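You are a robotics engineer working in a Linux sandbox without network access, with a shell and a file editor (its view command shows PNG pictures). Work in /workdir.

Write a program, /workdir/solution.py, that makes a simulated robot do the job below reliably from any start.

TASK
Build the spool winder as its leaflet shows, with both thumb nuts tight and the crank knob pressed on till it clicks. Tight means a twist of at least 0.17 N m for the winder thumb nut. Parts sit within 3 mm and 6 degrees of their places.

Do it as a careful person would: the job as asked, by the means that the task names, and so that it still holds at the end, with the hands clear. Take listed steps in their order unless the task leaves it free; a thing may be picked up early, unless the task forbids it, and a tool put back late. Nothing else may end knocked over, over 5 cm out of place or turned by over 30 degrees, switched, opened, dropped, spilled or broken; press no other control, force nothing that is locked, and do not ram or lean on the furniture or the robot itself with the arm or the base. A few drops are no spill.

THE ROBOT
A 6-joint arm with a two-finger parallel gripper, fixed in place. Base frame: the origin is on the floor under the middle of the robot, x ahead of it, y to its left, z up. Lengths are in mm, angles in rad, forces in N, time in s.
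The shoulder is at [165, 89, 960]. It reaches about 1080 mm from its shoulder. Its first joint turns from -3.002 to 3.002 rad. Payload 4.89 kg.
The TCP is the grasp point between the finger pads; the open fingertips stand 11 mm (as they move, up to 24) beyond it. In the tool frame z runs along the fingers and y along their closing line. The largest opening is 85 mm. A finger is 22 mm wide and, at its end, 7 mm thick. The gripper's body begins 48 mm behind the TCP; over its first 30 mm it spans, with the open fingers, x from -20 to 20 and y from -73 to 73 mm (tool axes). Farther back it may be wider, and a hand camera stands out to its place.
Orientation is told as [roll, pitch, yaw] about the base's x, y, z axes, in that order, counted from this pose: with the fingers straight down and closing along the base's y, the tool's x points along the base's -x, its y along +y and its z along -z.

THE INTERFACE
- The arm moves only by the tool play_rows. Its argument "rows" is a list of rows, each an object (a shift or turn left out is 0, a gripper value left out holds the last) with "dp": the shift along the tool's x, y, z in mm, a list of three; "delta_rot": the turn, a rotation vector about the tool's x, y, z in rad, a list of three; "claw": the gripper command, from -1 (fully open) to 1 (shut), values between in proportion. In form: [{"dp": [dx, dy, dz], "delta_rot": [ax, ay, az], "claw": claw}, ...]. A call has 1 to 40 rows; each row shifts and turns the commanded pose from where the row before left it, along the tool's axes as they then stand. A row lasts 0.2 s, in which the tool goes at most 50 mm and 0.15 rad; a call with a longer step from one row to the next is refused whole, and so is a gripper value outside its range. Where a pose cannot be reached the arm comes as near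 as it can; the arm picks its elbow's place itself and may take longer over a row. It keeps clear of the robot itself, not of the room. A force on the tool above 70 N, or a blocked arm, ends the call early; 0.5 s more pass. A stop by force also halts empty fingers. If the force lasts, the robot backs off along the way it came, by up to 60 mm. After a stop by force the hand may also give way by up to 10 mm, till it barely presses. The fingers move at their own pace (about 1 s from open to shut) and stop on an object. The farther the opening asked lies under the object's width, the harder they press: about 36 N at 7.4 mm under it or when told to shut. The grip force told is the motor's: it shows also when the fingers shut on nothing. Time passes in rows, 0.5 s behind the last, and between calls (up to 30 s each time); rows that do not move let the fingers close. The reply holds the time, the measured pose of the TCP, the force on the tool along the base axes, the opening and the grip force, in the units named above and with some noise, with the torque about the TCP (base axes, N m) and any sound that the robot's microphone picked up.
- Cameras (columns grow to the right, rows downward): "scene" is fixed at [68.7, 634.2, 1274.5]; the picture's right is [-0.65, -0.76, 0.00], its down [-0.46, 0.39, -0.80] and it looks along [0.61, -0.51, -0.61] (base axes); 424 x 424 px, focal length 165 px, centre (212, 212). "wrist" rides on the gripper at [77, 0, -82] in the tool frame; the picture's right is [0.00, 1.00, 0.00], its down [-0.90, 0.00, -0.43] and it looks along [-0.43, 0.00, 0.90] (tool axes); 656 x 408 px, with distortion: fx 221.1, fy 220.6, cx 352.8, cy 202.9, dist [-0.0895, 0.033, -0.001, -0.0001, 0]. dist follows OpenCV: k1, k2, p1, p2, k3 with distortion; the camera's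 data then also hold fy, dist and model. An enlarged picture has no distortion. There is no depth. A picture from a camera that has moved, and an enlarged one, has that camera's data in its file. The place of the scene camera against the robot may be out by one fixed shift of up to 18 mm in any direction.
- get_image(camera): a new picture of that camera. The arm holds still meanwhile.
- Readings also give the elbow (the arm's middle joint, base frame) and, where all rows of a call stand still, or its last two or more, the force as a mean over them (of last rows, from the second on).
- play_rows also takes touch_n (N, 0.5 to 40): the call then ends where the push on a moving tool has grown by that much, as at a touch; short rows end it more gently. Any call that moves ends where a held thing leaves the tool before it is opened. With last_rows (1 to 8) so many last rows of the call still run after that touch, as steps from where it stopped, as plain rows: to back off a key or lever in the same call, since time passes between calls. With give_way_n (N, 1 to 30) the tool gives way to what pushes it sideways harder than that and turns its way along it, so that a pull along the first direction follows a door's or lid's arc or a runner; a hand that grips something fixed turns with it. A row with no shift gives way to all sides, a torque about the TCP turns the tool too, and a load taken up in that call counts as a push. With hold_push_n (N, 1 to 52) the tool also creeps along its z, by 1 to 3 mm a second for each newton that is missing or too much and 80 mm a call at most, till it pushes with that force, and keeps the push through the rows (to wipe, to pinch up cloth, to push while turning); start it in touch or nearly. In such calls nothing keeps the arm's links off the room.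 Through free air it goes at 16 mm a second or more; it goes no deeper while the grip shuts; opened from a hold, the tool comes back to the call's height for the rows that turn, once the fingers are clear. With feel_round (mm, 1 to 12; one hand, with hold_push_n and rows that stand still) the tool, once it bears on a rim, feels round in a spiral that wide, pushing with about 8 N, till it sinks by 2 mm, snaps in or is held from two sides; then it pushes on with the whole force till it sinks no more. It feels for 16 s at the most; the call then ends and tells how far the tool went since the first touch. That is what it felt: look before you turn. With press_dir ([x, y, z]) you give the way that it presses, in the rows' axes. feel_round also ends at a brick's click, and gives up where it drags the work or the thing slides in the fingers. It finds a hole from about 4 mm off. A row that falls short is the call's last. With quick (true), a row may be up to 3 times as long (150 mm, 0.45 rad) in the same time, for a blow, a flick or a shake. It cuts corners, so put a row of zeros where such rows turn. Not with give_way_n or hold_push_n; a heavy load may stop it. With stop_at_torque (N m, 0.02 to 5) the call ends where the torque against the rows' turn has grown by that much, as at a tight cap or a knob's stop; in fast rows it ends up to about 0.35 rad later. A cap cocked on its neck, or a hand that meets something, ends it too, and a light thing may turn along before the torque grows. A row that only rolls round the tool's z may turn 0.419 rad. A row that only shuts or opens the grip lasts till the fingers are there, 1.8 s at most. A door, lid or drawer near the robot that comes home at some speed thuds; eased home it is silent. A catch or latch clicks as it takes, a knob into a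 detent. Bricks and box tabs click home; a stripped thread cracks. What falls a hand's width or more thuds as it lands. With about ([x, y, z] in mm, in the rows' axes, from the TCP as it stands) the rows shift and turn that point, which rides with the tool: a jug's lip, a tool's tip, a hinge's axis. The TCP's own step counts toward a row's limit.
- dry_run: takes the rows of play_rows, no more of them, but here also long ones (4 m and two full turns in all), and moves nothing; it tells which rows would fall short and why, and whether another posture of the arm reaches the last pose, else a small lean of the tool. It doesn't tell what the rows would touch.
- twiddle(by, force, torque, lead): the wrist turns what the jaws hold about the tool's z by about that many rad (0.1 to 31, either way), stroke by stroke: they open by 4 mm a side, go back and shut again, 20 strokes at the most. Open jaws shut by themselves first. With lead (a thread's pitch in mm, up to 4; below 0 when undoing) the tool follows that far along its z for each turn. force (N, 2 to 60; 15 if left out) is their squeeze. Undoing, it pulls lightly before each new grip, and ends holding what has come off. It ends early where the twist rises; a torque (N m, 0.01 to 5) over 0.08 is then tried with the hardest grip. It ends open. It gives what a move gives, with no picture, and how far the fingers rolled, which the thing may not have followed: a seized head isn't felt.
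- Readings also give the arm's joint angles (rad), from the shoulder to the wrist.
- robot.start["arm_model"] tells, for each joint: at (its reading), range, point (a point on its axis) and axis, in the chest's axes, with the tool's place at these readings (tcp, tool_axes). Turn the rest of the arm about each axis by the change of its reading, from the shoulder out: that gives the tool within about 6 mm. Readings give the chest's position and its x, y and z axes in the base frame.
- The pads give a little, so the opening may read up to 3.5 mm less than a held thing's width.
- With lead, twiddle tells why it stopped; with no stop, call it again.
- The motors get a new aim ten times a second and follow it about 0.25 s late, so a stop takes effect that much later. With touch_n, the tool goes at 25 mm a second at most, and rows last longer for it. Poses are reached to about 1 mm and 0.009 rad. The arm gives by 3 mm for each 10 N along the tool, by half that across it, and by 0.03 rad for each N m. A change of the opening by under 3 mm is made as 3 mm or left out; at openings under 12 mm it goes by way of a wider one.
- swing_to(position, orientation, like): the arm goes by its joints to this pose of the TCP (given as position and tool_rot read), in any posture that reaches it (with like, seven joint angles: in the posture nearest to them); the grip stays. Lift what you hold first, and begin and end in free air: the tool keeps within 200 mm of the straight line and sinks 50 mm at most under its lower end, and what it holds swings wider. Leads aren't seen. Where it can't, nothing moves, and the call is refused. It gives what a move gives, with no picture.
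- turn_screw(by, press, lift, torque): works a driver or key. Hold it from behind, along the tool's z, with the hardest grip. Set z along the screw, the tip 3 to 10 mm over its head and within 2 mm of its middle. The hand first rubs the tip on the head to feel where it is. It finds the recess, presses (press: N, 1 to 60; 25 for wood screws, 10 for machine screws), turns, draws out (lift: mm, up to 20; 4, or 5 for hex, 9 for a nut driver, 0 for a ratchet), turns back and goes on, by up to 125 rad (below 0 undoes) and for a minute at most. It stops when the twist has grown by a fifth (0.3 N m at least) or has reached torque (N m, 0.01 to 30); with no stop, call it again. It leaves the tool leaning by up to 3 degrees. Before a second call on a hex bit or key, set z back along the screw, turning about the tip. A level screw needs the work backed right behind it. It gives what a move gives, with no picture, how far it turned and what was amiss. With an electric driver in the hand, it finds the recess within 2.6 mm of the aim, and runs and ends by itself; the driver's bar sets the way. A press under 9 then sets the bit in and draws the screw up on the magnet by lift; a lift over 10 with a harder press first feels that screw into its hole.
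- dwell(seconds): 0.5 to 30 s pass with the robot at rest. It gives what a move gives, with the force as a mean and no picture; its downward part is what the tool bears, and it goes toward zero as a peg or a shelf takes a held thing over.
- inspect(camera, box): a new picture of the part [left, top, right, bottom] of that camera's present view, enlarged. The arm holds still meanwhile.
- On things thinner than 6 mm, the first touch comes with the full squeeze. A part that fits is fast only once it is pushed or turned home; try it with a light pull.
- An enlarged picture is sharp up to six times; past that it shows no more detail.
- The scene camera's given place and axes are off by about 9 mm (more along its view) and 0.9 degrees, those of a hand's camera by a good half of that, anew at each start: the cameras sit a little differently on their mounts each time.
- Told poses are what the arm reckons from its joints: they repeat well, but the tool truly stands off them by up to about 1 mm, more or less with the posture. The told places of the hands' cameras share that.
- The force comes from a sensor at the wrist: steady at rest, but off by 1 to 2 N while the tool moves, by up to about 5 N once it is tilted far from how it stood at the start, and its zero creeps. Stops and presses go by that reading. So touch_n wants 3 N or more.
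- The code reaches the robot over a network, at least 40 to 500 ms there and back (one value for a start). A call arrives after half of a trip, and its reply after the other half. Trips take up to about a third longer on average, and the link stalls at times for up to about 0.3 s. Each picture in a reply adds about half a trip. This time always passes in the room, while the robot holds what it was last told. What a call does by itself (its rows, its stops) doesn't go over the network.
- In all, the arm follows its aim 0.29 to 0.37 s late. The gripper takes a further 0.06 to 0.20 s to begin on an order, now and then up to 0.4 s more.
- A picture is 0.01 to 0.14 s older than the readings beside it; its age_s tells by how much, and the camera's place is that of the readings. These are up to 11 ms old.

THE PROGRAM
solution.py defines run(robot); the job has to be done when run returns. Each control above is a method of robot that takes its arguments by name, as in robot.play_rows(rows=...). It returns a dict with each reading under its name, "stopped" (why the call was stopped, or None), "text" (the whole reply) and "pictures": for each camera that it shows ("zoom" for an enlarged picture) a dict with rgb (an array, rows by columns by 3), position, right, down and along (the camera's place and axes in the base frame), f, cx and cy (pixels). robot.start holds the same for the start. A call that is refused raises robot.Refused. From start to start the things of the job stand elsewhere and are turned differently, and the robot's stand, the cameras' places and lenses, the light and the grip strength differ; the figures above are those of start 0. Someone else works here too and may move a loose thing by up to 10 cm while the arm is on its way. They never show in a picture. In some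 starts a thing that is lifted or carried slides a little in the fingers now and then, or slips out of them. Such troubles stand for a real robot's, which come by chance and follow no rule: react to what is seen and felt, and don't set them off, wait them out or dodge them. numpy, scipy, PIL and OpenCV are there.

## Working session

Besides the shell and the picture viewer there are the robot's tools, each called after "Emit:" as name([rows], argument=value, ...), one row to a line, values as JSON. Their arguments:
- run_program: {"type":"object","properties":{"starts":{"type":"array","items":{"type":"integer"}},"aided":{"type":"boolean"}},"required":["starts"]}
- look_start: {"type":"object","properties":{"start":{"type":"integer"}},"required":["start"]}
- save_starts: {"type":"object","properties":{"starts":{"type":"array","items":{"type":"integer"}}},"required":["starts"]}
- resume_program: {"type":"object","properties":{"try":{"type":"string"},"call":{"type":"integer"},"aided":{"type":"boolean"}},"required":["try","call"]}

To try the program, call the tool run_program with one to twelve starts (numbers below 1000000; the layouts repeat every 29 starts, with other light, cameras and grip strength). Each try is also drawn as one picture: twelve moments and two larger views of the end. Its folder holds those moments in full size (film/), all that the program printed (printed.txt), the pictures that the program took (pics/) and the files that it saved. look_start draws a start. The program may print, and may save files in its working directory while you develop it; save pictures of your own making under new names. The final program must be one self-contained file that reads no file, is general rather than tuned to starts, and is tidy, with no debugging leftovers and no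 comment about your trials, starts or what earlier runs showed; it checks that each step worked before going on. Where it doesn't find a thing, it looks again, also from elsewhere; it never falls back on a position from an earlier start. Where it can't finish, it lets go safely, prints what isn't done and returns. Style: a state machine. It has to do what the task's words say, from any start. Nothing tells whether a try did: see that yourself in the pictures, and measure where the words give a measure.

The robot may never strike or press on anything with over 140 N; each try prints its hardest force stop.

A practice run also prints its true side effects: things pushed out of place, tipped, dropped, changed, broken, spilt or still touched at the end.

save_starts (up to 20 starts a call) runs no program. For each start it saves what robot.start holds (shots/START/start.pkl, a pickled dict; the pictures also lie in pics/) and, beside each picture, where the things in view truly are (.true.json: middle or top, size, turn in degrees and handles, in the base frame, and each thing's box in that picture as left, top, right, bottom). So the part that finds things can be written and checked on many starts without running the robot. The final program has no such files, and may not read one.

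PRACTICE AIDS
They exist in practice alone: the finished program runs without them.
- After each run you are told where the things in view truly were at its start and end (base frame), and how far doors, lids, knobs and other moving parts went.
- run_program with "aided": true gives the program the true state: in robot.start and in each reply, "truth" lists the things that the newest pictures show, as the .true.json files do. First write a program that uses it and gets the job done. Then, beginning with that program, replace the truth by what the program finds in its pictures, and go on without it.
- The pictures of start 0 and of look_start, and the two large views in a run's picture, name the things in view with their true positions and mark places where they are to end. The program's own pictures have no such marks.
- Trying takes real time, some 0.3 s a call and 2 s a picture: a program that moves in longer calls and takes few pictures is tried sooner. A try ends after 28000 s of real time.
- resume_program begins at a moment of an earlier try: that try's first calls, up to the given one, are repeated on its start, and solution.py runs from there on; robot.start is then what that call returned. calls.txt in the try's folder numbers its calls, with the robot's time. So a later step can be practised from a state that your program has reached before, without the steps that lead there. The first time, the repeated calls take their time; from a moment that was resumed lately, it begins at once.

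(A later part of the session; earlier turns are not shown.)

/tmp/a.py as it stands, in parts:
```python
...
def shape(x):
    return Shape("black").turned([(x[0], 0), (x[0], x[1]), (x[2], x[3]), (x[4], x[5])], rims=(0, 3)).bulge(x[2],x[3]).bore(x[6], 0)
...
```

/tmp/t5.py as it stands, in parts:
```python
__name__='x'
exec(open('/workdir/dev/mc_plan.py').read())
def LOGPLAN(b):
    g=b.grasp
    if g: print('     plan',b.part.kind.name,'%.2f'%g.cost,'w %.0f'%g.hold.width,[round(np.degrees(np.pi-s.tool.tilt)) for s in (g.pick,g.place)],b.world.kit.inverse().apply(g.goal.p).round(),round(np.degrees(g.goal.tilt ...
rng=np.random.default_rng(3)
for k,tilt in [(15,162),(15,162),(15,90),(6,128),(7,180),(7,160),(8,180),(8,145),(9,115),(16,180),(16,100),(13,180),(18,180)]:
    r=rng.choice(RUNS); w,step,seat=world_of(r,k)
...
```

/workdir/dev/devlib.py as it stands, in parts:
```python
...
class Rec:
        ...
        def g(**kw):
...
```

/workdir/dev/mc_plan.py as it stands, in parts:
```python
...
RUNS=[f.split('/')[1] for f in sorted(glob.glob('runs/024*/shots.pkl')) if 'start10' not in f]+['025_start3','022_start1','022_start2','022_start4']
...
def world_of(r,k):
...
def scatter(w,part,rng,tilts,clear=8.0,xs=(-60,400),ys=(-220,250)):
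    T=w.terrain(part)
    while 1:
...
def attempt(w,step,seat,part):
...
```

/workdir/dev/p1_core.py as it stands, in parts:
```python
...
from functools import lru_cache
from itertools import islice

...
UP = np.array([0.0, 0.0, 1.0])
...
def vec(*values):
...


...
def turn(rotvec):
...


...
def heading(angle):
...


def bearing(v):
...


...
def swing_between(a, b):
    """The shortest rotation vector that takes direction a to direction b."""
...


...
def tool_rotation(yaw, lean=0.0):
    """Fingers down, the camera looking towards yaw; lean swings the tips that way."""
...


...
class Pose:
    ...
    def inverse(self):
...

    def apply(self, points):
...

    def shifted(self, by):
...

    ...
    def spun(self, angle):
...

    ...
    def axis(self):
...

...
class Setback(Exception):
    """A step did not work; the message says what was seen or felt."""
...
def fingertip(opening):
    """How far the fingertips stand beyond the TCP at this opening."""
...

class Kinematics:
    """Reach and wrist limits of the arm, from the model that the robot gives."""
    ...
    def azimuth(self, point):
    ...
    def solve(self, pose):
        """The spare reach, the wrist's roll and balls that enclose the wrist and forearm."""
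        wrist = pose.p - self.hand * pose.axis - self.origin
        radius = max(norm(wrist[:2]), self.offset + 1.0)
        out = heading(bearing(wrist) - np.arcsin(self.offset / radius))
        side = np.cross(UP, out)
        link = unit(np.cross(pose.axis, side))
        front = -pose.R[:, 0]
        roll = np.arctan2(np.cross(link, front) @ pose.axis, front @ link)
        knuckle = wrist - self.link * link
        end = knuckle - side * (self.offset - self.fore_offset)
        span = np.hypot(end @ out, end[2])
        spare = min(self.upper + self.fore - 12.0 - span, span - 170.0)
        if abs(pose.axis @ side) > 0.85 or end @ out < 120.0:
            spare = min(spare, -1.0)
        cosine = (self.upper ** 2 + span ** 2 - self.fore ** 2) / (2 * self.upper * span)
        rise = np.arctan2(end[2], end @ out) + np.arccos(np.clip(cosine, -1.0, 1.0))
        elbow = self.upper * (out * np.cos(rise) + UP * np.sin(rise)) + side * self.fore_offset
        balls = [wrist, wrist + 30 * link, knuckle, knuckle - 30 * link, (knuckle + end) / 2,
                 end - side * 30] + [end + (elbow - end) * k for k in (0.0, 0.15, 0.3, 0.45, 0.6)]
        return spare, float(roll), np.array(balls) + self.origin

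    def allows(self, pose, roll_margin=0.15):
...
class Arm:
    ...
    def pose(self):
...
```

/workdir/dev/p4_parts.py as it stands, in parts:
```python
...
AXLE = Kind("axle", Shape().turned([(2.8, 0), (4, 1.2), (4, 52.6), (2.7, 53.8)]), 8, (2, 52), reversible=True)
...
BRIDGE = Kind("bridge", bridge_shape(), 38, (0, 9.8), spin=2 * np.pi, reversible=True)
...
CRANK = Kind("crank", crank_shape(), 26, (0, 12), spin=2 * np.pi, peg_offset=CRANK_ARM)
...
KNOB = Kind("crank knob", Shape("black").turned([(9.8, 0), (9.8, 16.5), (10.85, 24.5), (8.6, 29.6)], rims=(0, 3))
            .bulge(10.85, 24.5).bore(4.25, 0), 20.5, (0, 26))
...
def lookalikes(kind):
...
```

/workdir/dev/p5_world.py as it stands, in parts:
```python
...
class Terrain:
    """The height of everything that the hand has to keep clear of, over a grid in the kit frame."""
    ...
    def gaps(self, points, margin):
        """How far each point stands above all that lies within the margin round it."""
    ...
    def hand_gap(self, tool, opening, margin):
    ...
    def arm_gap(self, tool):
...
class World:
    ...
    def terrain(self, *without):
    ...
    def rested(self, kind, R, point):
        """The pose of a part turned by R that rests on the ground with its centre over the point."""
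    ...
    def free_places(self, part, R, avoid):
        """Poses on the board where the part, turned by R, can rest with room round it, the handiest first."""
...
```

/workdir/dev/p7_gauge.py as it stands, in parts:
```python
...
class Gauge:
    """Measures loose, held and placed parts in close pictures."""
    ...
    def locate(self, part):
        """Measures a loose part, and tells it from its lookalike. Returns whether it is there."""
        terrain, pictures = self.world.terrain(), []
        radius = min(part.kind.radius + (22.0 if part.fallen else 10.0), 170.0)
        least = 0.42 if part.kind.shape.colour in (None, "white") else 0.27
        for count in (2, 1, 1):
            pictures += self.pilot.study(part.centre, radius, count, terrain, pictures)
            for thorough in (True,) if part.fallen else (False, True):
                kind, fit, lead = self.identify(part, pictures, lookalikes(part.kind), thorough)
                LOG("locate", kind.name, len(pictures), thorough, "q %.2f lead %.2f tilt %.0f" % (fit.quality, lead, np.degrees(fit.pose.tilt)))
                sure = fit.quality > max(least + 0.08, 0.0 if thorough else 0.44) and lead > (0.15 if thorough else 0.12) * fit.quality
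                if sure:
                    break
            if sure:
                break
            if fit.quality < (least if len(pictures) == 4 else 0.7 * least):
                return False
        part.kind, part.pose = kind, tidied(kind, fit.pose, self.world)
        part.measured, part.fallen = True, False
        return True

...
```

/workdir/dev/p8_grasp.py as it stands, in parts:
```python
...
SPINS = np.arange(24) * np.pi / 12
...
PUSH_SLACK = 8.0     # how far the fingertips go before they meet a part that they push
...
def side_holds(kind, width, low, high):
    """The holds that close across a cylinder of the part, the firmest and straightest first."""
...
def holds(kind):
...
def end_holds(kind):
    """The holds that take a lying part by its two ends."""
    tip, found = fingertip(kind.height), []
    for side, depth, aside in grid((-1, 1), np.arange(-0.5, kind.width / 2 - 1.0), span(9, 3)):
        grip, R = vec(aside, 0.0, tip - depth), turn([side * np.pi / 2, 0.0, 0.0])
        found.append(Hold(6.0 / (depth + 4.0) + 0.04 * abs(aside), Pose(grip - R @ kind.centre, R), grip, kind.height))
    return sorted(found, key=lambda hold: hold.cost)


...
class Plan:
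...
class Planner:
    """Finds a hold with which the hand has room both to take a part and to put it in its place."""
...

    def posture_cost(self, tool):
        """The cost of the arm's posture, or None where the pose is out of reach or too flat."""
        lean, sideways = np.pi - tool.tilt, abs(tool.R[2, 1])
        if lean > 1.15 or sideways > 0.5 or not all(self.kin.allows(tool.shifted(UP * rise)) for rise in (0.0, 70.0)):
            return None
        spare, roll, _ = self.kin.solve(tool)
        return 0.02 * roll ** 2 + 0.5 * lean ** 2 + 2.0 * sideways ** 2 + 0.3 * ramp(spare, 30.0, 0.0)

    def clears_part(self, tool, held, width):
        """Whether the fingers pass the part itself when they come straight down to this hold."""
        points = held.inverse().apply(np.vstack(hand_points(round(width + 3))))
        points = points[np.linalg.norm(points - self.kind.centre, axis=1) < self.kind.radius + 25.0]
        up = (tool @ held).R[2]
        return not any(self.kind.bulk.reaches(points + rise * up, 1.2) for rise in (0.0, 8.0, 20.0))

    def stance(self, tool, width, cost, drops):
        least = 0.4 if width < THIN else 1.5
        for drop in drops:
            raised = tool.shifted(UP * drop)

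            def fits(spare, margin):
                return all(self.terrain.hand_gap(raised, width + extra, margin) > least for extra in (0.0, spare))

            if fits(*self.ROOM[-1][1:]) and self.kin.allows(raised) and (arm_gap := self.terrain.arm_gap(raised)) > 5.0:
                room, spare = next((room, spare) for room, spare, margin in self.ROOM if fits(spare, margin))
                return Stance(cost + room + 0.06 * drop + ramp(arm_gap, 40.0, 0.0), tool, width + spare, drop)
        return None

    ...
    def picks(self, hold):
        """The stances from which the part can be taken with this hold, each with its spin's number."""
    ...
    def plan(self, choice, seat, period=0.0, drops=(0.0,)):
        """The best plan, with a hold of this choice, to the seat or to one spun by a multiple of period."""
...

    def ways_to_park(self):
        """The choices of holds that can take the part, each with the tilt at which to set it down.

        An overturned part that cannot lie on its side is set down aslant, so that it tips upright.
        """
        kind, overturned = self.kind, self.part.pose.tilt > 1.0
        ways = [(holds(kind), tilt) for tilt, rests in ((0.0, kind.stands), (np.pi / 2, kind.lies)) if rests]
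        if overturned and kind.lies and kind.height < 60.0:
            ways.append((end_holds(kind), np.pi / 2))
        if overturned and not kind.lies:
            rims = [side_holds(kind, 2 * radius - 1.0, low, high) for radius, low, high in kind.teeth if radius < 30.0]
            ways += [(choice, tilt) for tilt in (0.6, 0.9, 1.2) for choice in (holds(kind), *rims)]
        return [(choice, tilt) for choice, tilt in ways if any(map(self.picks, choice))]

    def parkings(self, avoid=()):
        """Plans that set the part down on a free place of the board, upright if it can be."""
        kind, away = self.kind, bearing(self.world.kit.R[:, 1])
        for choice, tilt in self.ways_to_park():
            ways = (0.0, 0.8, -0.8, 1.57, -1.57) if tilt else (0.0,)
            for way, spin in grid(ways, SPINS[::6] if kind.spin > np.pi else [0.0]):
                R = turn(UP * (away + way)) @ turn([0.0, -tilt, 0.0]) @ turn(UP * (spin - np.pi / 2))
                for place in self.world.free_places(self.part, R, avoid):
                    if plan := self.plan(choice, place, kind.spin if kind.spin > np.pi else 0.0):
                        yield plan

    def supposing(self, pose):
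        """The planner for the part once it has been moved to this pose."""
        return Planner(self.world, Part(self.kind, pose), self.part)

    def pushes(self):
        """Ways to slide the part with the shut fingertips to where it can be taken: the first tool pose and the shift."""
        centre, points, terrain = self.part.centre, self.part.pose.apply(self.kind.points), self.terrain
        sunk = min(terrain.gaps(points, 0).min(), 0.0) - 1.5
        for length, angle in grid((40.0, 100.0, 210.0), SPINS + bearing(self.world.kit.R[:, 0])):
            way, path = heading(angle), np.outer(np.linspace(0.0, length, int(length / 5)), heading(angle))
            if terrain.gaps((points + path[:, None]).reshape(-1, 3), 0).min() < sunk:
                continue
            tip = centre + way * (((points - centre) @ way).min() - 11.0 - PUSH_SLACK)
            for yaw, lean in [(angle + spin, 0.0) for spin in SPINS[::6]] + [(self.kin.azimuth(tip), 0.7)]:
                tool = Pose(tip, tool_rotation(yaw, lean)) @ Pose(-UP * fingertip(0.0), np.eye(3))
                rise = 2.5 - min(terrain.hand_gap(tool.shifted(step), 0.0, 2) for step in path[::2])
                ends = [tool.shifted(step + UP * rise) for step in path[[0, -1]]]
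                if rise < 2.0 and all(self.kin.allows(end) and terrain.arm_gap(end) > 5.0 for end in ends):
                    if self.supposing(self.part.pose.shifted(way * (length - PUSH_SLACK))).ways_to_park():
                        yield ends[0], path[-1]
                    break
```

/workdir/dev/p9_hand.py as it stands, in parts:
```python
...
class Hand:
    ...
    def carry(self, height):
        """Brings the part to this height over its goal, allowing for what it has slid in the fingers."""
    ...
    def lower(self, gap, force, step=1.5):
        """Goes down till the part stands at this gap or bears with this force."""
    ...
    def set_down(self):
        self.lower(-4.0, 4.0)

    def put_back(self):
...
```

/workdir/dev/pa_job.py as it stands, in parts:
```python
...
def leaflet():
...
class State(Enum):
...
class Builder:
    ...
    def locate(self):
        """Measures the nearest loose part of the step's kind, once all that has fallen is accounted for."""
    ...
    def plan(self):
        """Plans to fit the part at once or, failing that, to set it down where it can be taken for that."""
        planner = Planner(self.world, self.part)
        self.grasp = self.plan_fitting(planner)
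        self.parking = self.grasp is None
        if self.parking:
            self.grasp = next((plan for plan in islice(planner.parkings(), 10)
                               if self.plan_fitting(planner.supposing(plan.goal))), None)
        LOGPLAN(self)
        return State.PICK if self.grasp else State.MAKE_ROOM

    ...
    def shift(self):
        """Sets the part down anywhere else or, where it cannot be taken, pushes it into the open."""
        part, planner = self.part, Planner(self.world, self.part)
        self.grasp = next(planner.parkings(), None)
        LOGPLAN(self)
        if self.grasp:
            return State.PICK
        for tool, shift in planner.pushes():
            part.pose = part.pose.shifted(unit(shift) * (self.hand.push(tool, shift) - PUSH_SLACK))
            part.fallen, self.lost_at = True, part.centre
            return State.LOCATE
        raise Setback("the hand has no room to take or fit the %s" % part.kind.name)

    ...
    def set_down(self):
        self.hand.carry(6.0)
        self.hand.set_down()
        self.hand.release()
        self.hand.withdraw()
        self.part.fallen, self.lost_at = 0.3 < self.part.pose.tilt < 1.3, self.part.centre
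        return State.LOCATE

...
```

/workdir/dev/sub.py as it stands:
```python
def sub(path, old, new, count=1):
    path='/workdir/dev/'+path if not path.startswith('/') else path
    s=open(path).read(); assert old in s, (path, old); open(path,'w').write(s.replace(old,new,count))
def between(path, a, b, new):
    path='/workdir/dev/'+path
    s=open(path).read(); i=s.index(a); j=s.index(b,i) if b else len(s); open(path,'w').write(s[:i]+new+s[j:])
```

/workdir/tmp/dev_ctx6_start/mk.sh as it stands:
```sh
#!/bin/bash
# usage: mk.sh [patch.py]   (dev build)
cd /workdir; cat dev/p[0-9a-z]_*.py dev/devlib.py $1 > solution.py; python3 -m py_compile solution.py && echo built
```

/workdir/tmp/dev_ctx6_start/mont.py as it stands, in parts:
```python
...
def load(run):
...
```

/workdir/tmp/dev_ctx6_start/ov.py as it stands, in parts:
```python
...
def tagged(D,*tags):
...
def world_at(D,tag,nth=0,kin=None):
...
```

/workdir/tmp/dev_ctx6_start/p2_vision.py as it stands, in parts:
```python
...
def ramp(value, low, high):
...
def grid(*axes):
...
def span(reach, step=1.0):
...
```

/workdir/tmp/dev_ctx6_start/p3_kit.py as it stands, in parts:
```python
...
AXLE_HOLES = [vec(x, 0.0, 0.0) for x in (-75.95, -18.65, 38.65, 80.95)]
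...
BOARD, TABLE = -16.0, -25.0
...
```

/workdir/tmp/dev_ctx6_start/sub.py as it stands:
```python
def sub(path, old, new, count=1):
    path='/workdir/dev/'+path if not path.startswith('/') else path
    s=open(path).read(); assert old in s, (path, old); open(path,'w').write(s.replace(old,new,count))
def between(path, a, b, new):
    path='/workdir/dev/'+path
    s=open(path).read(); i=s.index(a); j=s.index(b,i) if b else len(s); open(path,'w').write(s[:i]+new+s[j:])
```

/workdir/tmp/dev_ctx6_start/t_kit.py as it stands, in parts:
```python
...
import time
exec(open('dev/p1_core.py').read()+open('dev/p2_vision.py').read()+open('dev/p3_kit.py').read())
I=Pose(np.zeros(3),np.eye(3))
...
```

```bash
cd /workdir; python3 - <<'E'
import sys; sys.path.insert(0,'/workdir/dev')
from sub import *
between('p8_grasp.py','    def ways_to_park(','    def supposing(','''    def ways_to_park(self):
        """The choices of holds that can take the part, each with the tilt at which to set it down."""
        kind = self.kind
        ways = [(holds(kind), tilt) for tilt, rests in ((0.0, kind.stands), (np.pi / 2, kind.lies)) if rests]
        if kind.lies and kind.height < 60.0 and self.part.pose.tilt > 1.0:
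            ways.append((end_holds(kind), np.pi / 2))
        return [(choice, tilt) for choice, tilt in ways if any(map(self.picks, choice))]

    def parkings(self, avoid=()):
        """Plans that stand the part up on a free place of the board or, failing that, lay it down there."""
        away = bearing(self.world.kit.R[:, 1])
        for choice, tilt in self.ways_to_park():
            for way in (0.0, 0.8, -0.8, 1.57, -1.57) if tilt else (0.0,):
                R = turn(UP * (away + way)) @ turn([0.0, -tilt, 0.0]) if tilt else self.world.kit.R
                for place in self.world.free_places(self.part, R, avoid):
                    if plan := self.plan(choice, place, self.kind.spin if self.kind is BRIDGE else 0.0):
                        yield plan

    def turn_over(self):
        """A plan that lets an overturned part go as nearly upright as the wrist allows, so that it tips onto its foot."""
        kind, plans = self.kind, []
        rims = [side_holds(kind, 2 * radius - 1.0, low, high) for radius, low, high in kind.teeth if radius < 30.0]
        for place in self.world.free_places(self.part, self.world.kit.R, ())[:2]:
            for hold, lean in product(chain(holds(kind), *rims), (-0.75, -0.55, 1.15)):
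                for k, pick in self.picks(hold)[:1]:
                    held = hold.held.spun(-SPINS[k])
                    goal = self.world.rested(kind, tool_rotation(self.kin.azimuth(place.p), lean) @ held.R, place.p)
                    if goal.tilt < 1.3 and (stance := self.stance(goal @ held.inverse(), hold.width, 0.0, (0.0, 10.0, 20.0))):
                        plans.append(Plan(hold.cost + pick.cost + stance.cost + 5.0 * goal.tilt ** 2, pick, stance, held, hold))
        return min(plans, key=lambda plan: plan.cost, default=None)

''')
sub('p1_core.py','from itertools import islice','from itertools import chain, islice, product')
sub('p9_hand.py','        self.lower(-4.0, 4.0)\n','        self.lower(self.plan.place.drop or -4.0, 4.0)\n')
sub('pa_job.py','self.hand.carry(6.0)','self.hand.carry(6.0 + self.grasp.place.drop)')
sub('pa_job.py','''        LOGPLAN(self)
        return State.PICK if self.grasp else State.MAKE_ROOM''','''        if not self.grasp and self.part.pose.tilt > 1.4 and not self.part.kind.lies:
            self.grasp = planner.turn_over()
        LOGPLAN(self)
        return State.PICK if self.grasp else State.MAKE_ROOM''')
E
sed -i 's/\[(15,162),(15,162)/eval(sys.argv[1]) or [(15,162),(15,162)/' /tmp/t5.py
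(OMP_NUM_THREADS=1 timeout 500 python3 /tmp/t5.py "[(15,162),(15,162),(15,90),(6,128),(7,180),(7,160)]" > /tmp/a.txt & OMP_NUM_THREADS=1 timeout 500 python3 /tmp/t5.py "[(8,180),(8,145),(9,115),(16,180),(16,100),(13,180),(18,180)]" > /tmp/b.txt; wait); cat /tmp/a.txt /tmp/b.txt
```

```text
022_start1 crank 162 [241. -56.  -5.]
     plan spool hub 0.52 w 52 [0, 0] [  20. -125.  -16.] 0
     plan crank knob 1.27 w 20 [4, 0] [160. -90.  -5.] 90
     plan guide post 2.46 w 16 [60, 30] [-190.  -37.   -8.] 90
    ['shift', 'push[40. -0.]', 'room', 'park0', 'shift', 'push[40. -0.]', 'room', 'park90', 'shift', 'push[40. -0.]', 'room', 'park90', 'LOOP'] 106s
```

```bash
cd /workdir; cat > /tmp/t6.py <<'E'
__name__='x'
exec(open('/workdir/dev/mc_plan.py').read())
rng=np.random.default_rng(3)
for k,tilt in eval(sys.argv[1]):
    r=rng.choice(RUNS); w,step,seat=world_of(r,k)
    part=[p for p in w.parts if not p.placed and p.kind in lookalikes(step.kind)][0]; part.kind=step.kind
    part.pose=scatter(w,part,rng,[np.radians(tilt)],xs=(-330,-170) if 6<=k<=9 else (100,300),ys=(-150,100),clear=15); t=time.time()
    pl=Planner(w,part); H=holds(step.kind)
    ok=[h for h in H if pl.picks(h)]
    print(r,step.kind.name,tilt,w.kit.inverse().apply(part.centre).round(),len(H),'picks',len(ok),sorted({round(np.degrees(np.arctan2(-h.held.axis[0],-h.held.axis[2]))) for h in ok}),'%.0fs'%(time.time()-t),flush=True)
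    t=time.time(); g=pl.plan(H,seat); print('    direct',g and round(g.cost,2),'%.0fs'%(time.time()-t))
    t=time.time(); g=pl.turn_over(); print('    turn',g and ('%.2f'%g.cost,'w %.0f'%g.hold.width,[round(np.degrees(np.pi-s.tool.tilt)) for s in (g.pick,g.place)],round(np.degrees(g.goal.tilt)),g.place.drop),'%.0fs'%(time.time()-t),flush=True)
E
(OMP_NUM_THREADS=1 timeout 300 python3 /tmp/t6.py "[(15,162),(15,162),(15,90),(6,128),(7,180),(7,160)]" > /tmp/a.txt 2>&1 & OMP_NUM_THREADS=1 timeout 300 python3 /tmp/t6.py "[(8,180),(8,145),(9,115),(16,180),(16,100)]" > /tmp/b.txt 2>&1; wait); cat /tmp/a.txt /tmp/b.txt
```

```text
022_start1 crank 162 [241. -56.  -5.] 1447 picks 2 [-150, 150] 4s
    direct None 0s
    turn None 0s
024_start12 crank 162 [286. -98.  -4.] 1447 picks 0 [] 4s
    direct None 0s
    turn None 0s
024_start6 crank 90 [244. -95.   6.] 1447 picks 0 [] 1s
    direct None 0s
    turn None 0s
025_start3 crank gear 128 [-210.   -8.    7.] 3548 picks 0 [] 8s
    direct None 0s
    turn None 0s
024_start14 double gear 180 [-303.   91.    0.] 1213 picks 0 [] 1s
    direct None 0s
    turn None 8s
022_start1 double gear 160 [-243.   26.    3.] 1213 picks 0 [] 1s
    direct None 0s
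    turn ('12.19', 'w 41', [20, 66], 74, 20.0) 6s
022_start1 idler gear 180 [-292.   50.   -6.] 1223 picks 0 [] 1s
    direct None 0s
    turn None 8s
024_start12 idler gear 145 [-312.  -52.   -2.] 1223 picks 0 [] 1s
    direct None 0s
    turn ('4.98', 'w 47', [55, 43], 47, 0.0) 4s
024_start8 spindle gear 115 [-212.   89.    1.] 2547 picks 6 [-90, -80, 80, 90] 4s
    direct None 0s
    turn ('3.98', 'w 20', [36, 66], 14, 20.0) 4s
024_start7 spool hub 180 [239. -77.  15.] 2997 picks 0 [] 11s
    direct None 0s
    turn None 0s
022_start4 spool hub 100 [ 255. -142.   18.] 2997 picks 518 [-120, -110, -100, -90, -80, -70, -60, -50, -40, 40, 50, 60, 70, 80, 90, 100, 110, 120] 10s
    direct 1.63 2s
    turn ('1.33', 'w 52', [50, 43], 7, 0.0) 2s
```

```bash
cd /workdir; python3 - <<'E'
import sys; sys.path.insert(0,'/workdir/dev')
from sub import *
sub('p7_gauge.py','least = 0.42 if part.kind.shape.colour in (None, "white") else 0.27','least = {None: 0.35, "white": 0.42}.get(part.kind.shape.colour, 0.27)')
sub('p8_grasp.py','SPINS + bearing(self.world.kit.R[:, 0])','SPINS[::2] + bearing(self.world.kit.R[:, 0])')
sub('pa_job.py','''        raise Setback("the hand has no room to take or fit the''','''        self.attempts += 3
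        raise Setback("the hand has no room to take or fit the''')
E
cat > /tmp/t7.py <<'E'
__name__='x'
exec(open('/workdir/dev/mc_plan.py').read())
def LOG(*a): print(*a)
def LOGPLAN(b):
    g=b.grasp
    if g: print('     plan',b.part.kind.name,'%.2f'%g.cost,'w %.0f'%g.hold.width,[round(np.degrees(np.pi-s.tool.tilt)) for s in (g.pick,g.place)],b.world.kit.inverse().apply(g.goal.p).round(),round(np.degrees(g.goal.tilt)))
class FakePilot:
    def __init__(s,w,pics): s.world=w; s.pics=list(pics); s.eye=s.arm=None
    def study(s,point,radius,count,terrain,earlier=(),slant=0.6):
        out,s.pics=s.pics[:count],s.pics[count:]; return out
C=[('025_start7','2:LOCATE',2,1,AXLE),('025_start16','3:LOCATE',4,2,AXLE),('025_start17','12:LOCATE',4,2,BRIDGE),('025_start1','12:LOCATE',6,2,BRIDGE),('025_start10','18:LOCATE',0,0,KNOB),('025_start3','15:LOCATE',2,1,CRANK),('024_start11','15:LOCATE',2,1,CRANK)]
for r,tag,first,nth,kind in C[int(sys.argv[1])::2]:
    D=load(r); T=tagged(D,tag); S=D['snaps'][-1]; w=world_at(D,tag,nth,Kinematics(S['start'])); part=[p for p in w.parts if p.kind is kind and not p.placed][-1]; part.fallen=True
    w.cloths=np.frombuffer(zlib.decompress(S['cloths']),np.uint8).reshape(Terrain.SIZE).astype(np.float32)+np.float32(TABLE)
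    t=time.time(); ok=Gauge(FakePilot(w,[p for _,p in T[first:first+4]])).locate(part)
    print(r,kind.name,ok,w.kit.inverse().apply(part.centre).round(1),np.degrees(part.pose.tilt).round(1),'%.0fs'%(time.time()-t))
    k=int(tag.split(':')[0]); step=leaflet()[k]
    xy=AXLE_HOLES[k] if k<4 else {12:vec(0,0,0),18:vec(-40,0,0),15:AXLE_HOLES[0]}[k]
    t=time.time(); print('   ',attempt(w,step,Pose(w.kit.apply(xy+UP*step.level),w.kit.R),part),'%.0fs'%(time.time()-t),flush=True)
E
(OMP_NUM_THREADS=1 timeout 500 python3 /tmp/t7.py 0 > /tmp/a.txt 2>&1 & OMP_NUM_THREADS=1 timeout 500 python3 /tmp/t7.py 1 > /tmp/b.txt 2>&1; wait); cat /tmp/a.txt /tmp/b.txt
```

```text
locate axle 2 True q 0.51 lead 0.12 tilt 90
025_start7 axle True [185.1  61.  -12. ] 90.0 2s
     plan axle 3.96 w 8 [50, 40] [ 39.   0. -12.] 0
    ['4.0'] 3s
locate bridge 2 True q 0.76 lead 0.61 tilt 18
025_start17 bridge True [  3.  -80.3  -5.6] 18.3 4s
    ['shift', 'none', 'shift', 'none', 'shift', 'none', 'shift', 'none', 'shift', 'none', 'shift', 'none', 'LOOP'] 114s
locate crank knob 2 True q 0.59 lead 0.23 tilt 89
025_start10 crank knob True [362.4 176.2 -13.8] 89.4 5s
    ['shift', 'none', 'shift', 'none', 'shift', 'none', 'shift', 'none', 'shift', 'none', 'shift', 'none', 'LOOP'] 3s
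locate crank 2 True q 0.67 lead 0.07 tilt 0
locate crank 2 True q 0.67 lead 0.07 tilt 0
locate crank 2 True q 0.67 lead 0.07 tilt 0
024_start11 crank True [184.7 -63.   -2. ] 0.0 19s
     plan crank 1.03 w 26 [0, 0] [-76.   0.  45.] 0
    ['1.0'] 1s
locate axle 2 True q 0.42 lead 0.11 tilt 89
locate axle 3 True q 0.39 lead 0.05 tilt 88
locate axle 4 True q 0.40 lead 0.12 tilt 90
025_start16 axle True [116.4  24.2   4. ] 90.0 8s
     plan axle 2.96 w 8 [30, 60] [ 81.  -0. -12.] 0
    ['3.0'] 4s
locate bridge 2 True q 0.74 lead 0.55 tilt 1
025_start1 bridge True [  1.6 -72.3 -10.6] 0.6 4s
     plan bridge 0.85 w 38 [1, 0] [ 0.  0. 34.] 0
    ['shift', 'push[-210.    0.]', '0.9'] 11s
locate crank 2 True q 0.61 lead 0.09 tilt 0
locate crank 2 True q 0.61 lead 0.09 tilt 0
locate crank 2 True q 0.61 lead 0.09 tilt 0
025_start3 crank True [ -0.2 117.1  -1.6] 0.0 22s
     plan crank 0.74 w 26 [0, 0] [-76.   0.  45.] 0
    ['0.7'] 0s
```

```bash
cd /workdir; cat > /tmp/t8.py <<'E'
__name__='x'
exec(open('/workdir/dev/mc_plan.py').read())
def get(r,tag,nth,kind):
    D=load(r); S=D['snaps'][-1]; w=world_at(D,tag,nth,Kinematics(S['start'])); part=[p for p in w.parts if p.kind is kind and not p.placed][-1]
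    w.cloths=np.frombuffer(zlib.decompress(S['cloths']),np.uint8).reshape(Terrain.SIZE).astype(np.float32)+np.float32(TABLE)
    return w,part
w,part=get('025_start10','18:PLAN',0,KNOB); pl=Planner(w,part); T=pl.terrain
for side in (0,1):
  hs=[h for h in end_holds(KNOB) if (h.held.axis[1]>0)==side]
  for spin in SPINS:
    ts=[part.pose.spun(spin)@h.held.inverse() for h in hs]
    lean=np.degrees(np.pi-ts[0].tilt)
    if lean<70: print(side,round(lean),'spare %.0f..%.0f'%(min(w.kin.solve(t)[0] for t in ts),max(w.kin.solve(t)[0] for t in ts)),'roll %.1f'%w.kin.solve(ts[0])[1],'gap %.1f'%max(T.hand_gap(t,33,0) for t in ts),'arm %.0f'%T.arm_gap(ts[0]))
w,part=get('025_start17','12:PLAN',0,BRIDGE); pl=Planner(w,part); T=pl.terrain
pts=part.pose.apply(BRIDGE.points); print(T.gaps(pts,0).min(), w.kit.inverse().apply(pts).min(0),w.kit.inverse().apply(pts).max(0),(w.kit.R.T@part.pose.R).round(3))
for L in (40,100,210):
  for s in (1,-1):
    way=s*w.kit.R[:,0]; path=np.outer(np.linspace(0,L,L//5),way); tip=part.centre+way*(((pts-part.centre)@way).min()-19)
    print(L,s,T.gaps((pts+path[:,None]).reshape(-1,3),0).min().round(1),[round(2.5-min(T.hand_gap((Pose(tip,tool_rotation(bearing(way)+a))@Pose(-UP*fingertip(0),np.eye(3))).shifted(st),0,2) for st in path[::2]),1) for a in SPINS[::6]])
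E
OMP_NUM_THREADS=1 python3 /tmp/t8.py
```

```text
0 60 spare -401..-384 roll -0.1 gap -10.1 arm -227
0 45 spare -340..-321 roll -0.1 gap 10.1 arm -169
0 30 spare -272..-252 roll -0.2 gap 10.6 arm 100
0 15 spare -199..-179 roll -0.2 gap 11.2 arm 139
0 1 spare -126..-108 roll -0.2 gap 11.7 arm 188
0 15 spare -61..-41 roll -0.2 gap 11.2 arm 158
0 30 spare -8..12 roll -0.2 gap 10.6 arm 41
0 45 spare 27..46 roll -0.2 gap 8.0 arm -26
0 60 spare 39..53 roll -0.2 gap -25.1 arm -113
1 60 spare -401..-384 roll 3.1 gap -53.8 arm -227
1 45 spare -340..-321 roll 3.0 gap -19.9 arm -169
1 30 spare -272..-252 roll 3.0 gap 10.6 arm 100
1 15 spare -199..-179 roll 2.9 gap 11.2 arm 139
1 1 spare -126..-108 roll 2.9 gap 11.7 arm 188
1 15 spare -61..-41 roll 2.9 gap 11.2 arm 158
1 30 spare -8..12 roll 2.9 gap 10.6 arm 41
1 45 spare 27..46 roll 2.9 gap 10.1 arm -26
1 60 spare 39..53 roll 3.0 gap -0.9 arm -113
0.1021177524248742 [-150.2867214  -143.65449028   -5.89788225] [ 149.5340663  -105.68926313    3.90211775] [[ 1.    -0.001  0.   ]
 [ 0.001  1.     0.   ]
 [-0.     0.     1.   ]]
40 1 0.1 [np.float64(-12.5), np.float64(-12.5), np.float64(-12.5), np.float64(-12.5)]
40 -1 0.1 [np.float64(-12.5), np.float64(-12.5), np.float64(-12.5), np.float64(-12.5)]
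100 1 -14.7 [np.float64(-2.5), np.float64(-2.5), np.float64(-2.5), np.float64(-2.5)]
100 -1 0.1 [np.float64(-2.5), np.float64(-2.5), np.float64(-2.5), np.float64(-2.5)]
210 1 -14.7 [np.float64(-2.5), np.float64(-2.5), np.float64(-2.5), np.float64(-2.5)]
210 -1 0.1 [np.float64(-2.5), np.float64(-2.5), np.float64(-2.5), np.float64(-2.5)]
```

```bash
cd /workdir; python3 - <<'E'
import sys; sys.path.insert(0,'/workdir/dev')
from sub import *
sub('p8_grasp.py','''    for side, depth, aside in grid((-1, 1), np.arange(-0.5, kind.width / 2 - 1.0), span(9, 3)):
        grip, R = vec(aside, 0.0, tip - depth), turn([side * np.pi / 2, 0.0, 0.0])
''','''    for side, spin, depth, aside in grid((-1, 1), SPINS[:3] / 3, np.arange(-0.5, kind.width / 2 - 1.0), span(9, 3)):
        grip, R = vec(aside, 0.0, tip - depth), turn([side * np.pi / 2, 0.0, 0.0]) @ turn(UP * spin)
''')
between('p8_grasp.py','    def posture_cost(','    def clears_part','''    def posture_cost(self, tool):
        """The cost of the arm's posture, or None where the pose is too flat or far out of reach."""
        lean, sideways = np.pi - tool.tilt, abs(tool.R[2, 1])
        if lean > 1.15 or sideways > 0.5:
            return None
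        spare, roll, _ = self.kin.solve(tool)
        if spare < -25.0 or abs(roll) > self.kin.roll_limit:
            return None
        return 0.02 * roll ** 2 + 0.5 * lean ** 2 + 2.0 * sideways ** 2 + 0.3 * ramp(spare, 30.0, 0.0)

''')
sub('p8_grasp.py','''            if fits(*self.ROOM[-1][1:]) and self.kin.allows(raised) and (arm_gap := self.terrain.arm_gap(raised)) > 5.0:
''','''            if (fits(*self.ROOM[-1][1:]) and self.kin.allows(raised) and self.kin.allows(tool.shifted(UP * 70.0))
                    and (arm_gap := self.terrain.arm_gap(raised)) > 5.0):
''')
sub('p1_core.py','            spare = min(spare, -1.0)\n','            spare = min(spare, -50.0)\n')
E
sed -i "s/get('025_start17','12:PLAN',0,BRIDGE)/get('025_start17','12:PLAN',-1,BRIDGE)/" /tmp/t8.py; OMP_NUM_THREADS=1 python3 /tmp/t8.py | tail -9; sed -i 's/C\[int(sys.argv\[1\])::2\]/eval(sys.argv[1])/' /tmp/t7.py;  OMP_NUM_THREADS=1 python3 /tmp/t7.py "C[4:5]"
```

```text
-0.40053601258875915 [-146.77037665  -99.6305532   -16.40053601] [153.07175575 -60.31730453   4.4654529 ] [[ 1.    -0.001 -0.   ]
 [ 0.001  0.953  0.304]
 [-0.    -0.304  0.953]]
40 1 -0.4 [np.float64(-7.5), np.float64(-7.5), np.float64(-7.5), np.float64(-7.5)]
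40 -1 -0.4 [np.float64(-7.5), np.float64(-7.5), np.float64(-7.5), np.float64(-7.5)]
100 1 -0.4 [np.float64(-3.5), np.float64(-7.5), np.float64(-3.5), np.float64(-7.5)]
100 -1 -0.4 [np.float64(-3.5), np.float64(-7.5), np.float64(-3.5), np.float64(-7.5)]
210 1 -0.4 [np.float64(-3.5), np.float64(-7.5), np.float64(-3.5), np.float64(-7.5)]
210 -1 -0.4 [np.float64(-3.5), np.float64(-7.5), np.float64(-3.5), np.float64(-7.5)]
locate crank knob 2 True q 0.59 lead 0.23 tilt 89
025_start10 crank knob True [362.4 176.2 -13.8] 89.4 4s
     plan crank knob 1.15 w 30 [30, 0] [ 40. -90.  -5.] 90
     plan crank knob 1.72 w 20 [40, 50] [-40.   0.  56.] 0
    ['park90', '1.7'] 4s
```

```bash
cd /workdir; python3 - <<'E'
import sys; sys.path.insert(0,'/workdir/dev')
from sub import *
between('p8_grasp.py','    def pushes(',None,'''    def pushes(self):
        """Ways to slide the part with the shut fingertips to where it can be taken: the first tool pose and the shift."""
        pose, centre, terrain = self.part.pose, self.part.centre, self.terrain
        points = pose.apply(self.kind.points)
        sunk = min(terrain.gaps(points, 0).min(), 0.0) - 1.5
        settled = turn(swing_between(pose.axis, UP)) @ pose.R if pose.tilt < 0.6 else pose.R
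        for length, angle in grid((40.0, 100.0, 210.0), SPINS[::2] + bearing(self.world.kit.R[:, 0])):
            way = heading(angle)
            path = np.outer(np.linspace(0.0, length, int(length / 5)), way)
            if terrain.gaps((points + path[:, None]).reshape(-1, 3), 0).min() < sunk:
                continue
            tip = centre + way * (((points - centre) @ way).min() - 11.0 - PUSH_SLACK)
            for yaw, lean in [(angle + spin, 0.0) for spin in SPINS[::6]] + [(self.kin.azimuth(tip), 0.7)]:
                R = tool_rotation(yaw, lean)
                tool = Pose(tip - R[:, 2] * fingertip(0.0), R)
                rise = 2.5 - min(terrain.hand_gap(tool.shifted(step), 0.0, 2) for step in path[::2])
                ends = [tool.shifted(step + UP * rise) for step in path[[0, -1]]]
                if rise < 2.0 and all(self.kin.allows(end) and terrain.arm_gap(end) > 5.0 for end in ends):
                    if self.supposing(self.world.rested(self.kind, settled, centre + way * (length - PUSH_SLACK))).ways_to_park():
                        yield ends[0], path[-1]
                    break
''')
E
OMP_NUM_THREADS=1 python3 /tmp/t7.py "C[2:3]"; (cat dev/stress.py; echo "SEED=1; DROP_STEPS=range(20); DROP_P=0.45; FAST_NUTS=True") > /tmp/p.py; dev/mk.sh /tmp/p.py
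```

```text
locate bridge 2 True q 0.76 lead 0.61 tilt 18
025_start17 bridge True [  3.  -80.3  -5.6] 18.3 3s
     plan spool hub 0.53 w 52 [0, 0] [ -10. -145.  -16.] 0
     plan crank knob 1.87 w 20 [39, 50] [-160. -105.  -16.] 0
    ['shift', 'push[210.  -0.]', 'room', 'park0', 'shift', 'push[40. -0.]', 'room', 'park0', 'shift', 'push[40. -0.]', 'shift', 'push[-40.   0.]', 'LOOP'] 44s
built
```

```bash
cd /workdir; ls; ls dev; wc -l dev/p*.py; tail -5 solution.py; ls runs | tail -20
```

```text
__pycache__
dev
pics
runs
shots
solution.py
start0
tmp
devlib.py
e3.py
inhand_data.py
inhand_fit.py
lg.sh
mc_plan.py
mk.sh
mont.py
ov.py
p1_core.py
p2_vision.py
p3_kit.py
p4_parts.py
p5_world.py
p6_find.py
p7_gauge.py
p8_grasp.py
p9_hand.py
pa_job.py
resume.py
stress.py
sub.py
t_kit.py
t_survey.py
v.py
   377 dev/p1_core.py
   380 dev/p2_vision.py
   132 dev/p3_kit.py
   112 dev/p4_parts.py
   214 dev/p5_world.py
   195 dev/p6_find.py
   175 dev/p7_gauge.py
   221 dev/p8_grasp.py
   251 dev/p9_hand.py
   433 dev/pa_job.py
  2490 total
    def leave():
        if b.step is not None and b.step.part is None: print('GAVE UP at', b.steps.index(b.step), b.step.kind.name)
        return give_up()
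    b.leave = leave
SEED=1; DROP_STEPS=range(20); DROP_P=0.45; FAST_NUTS=True
024_start10
024_start11
024_start12
024_start13
024_start14
024_start15
024_start18
024_start5
024_start6
024_start7
024_start8
024_start9
025_start1
025_start10
025_start12
025_start16
025_start17
025_start19
025_start3
025_start7
```

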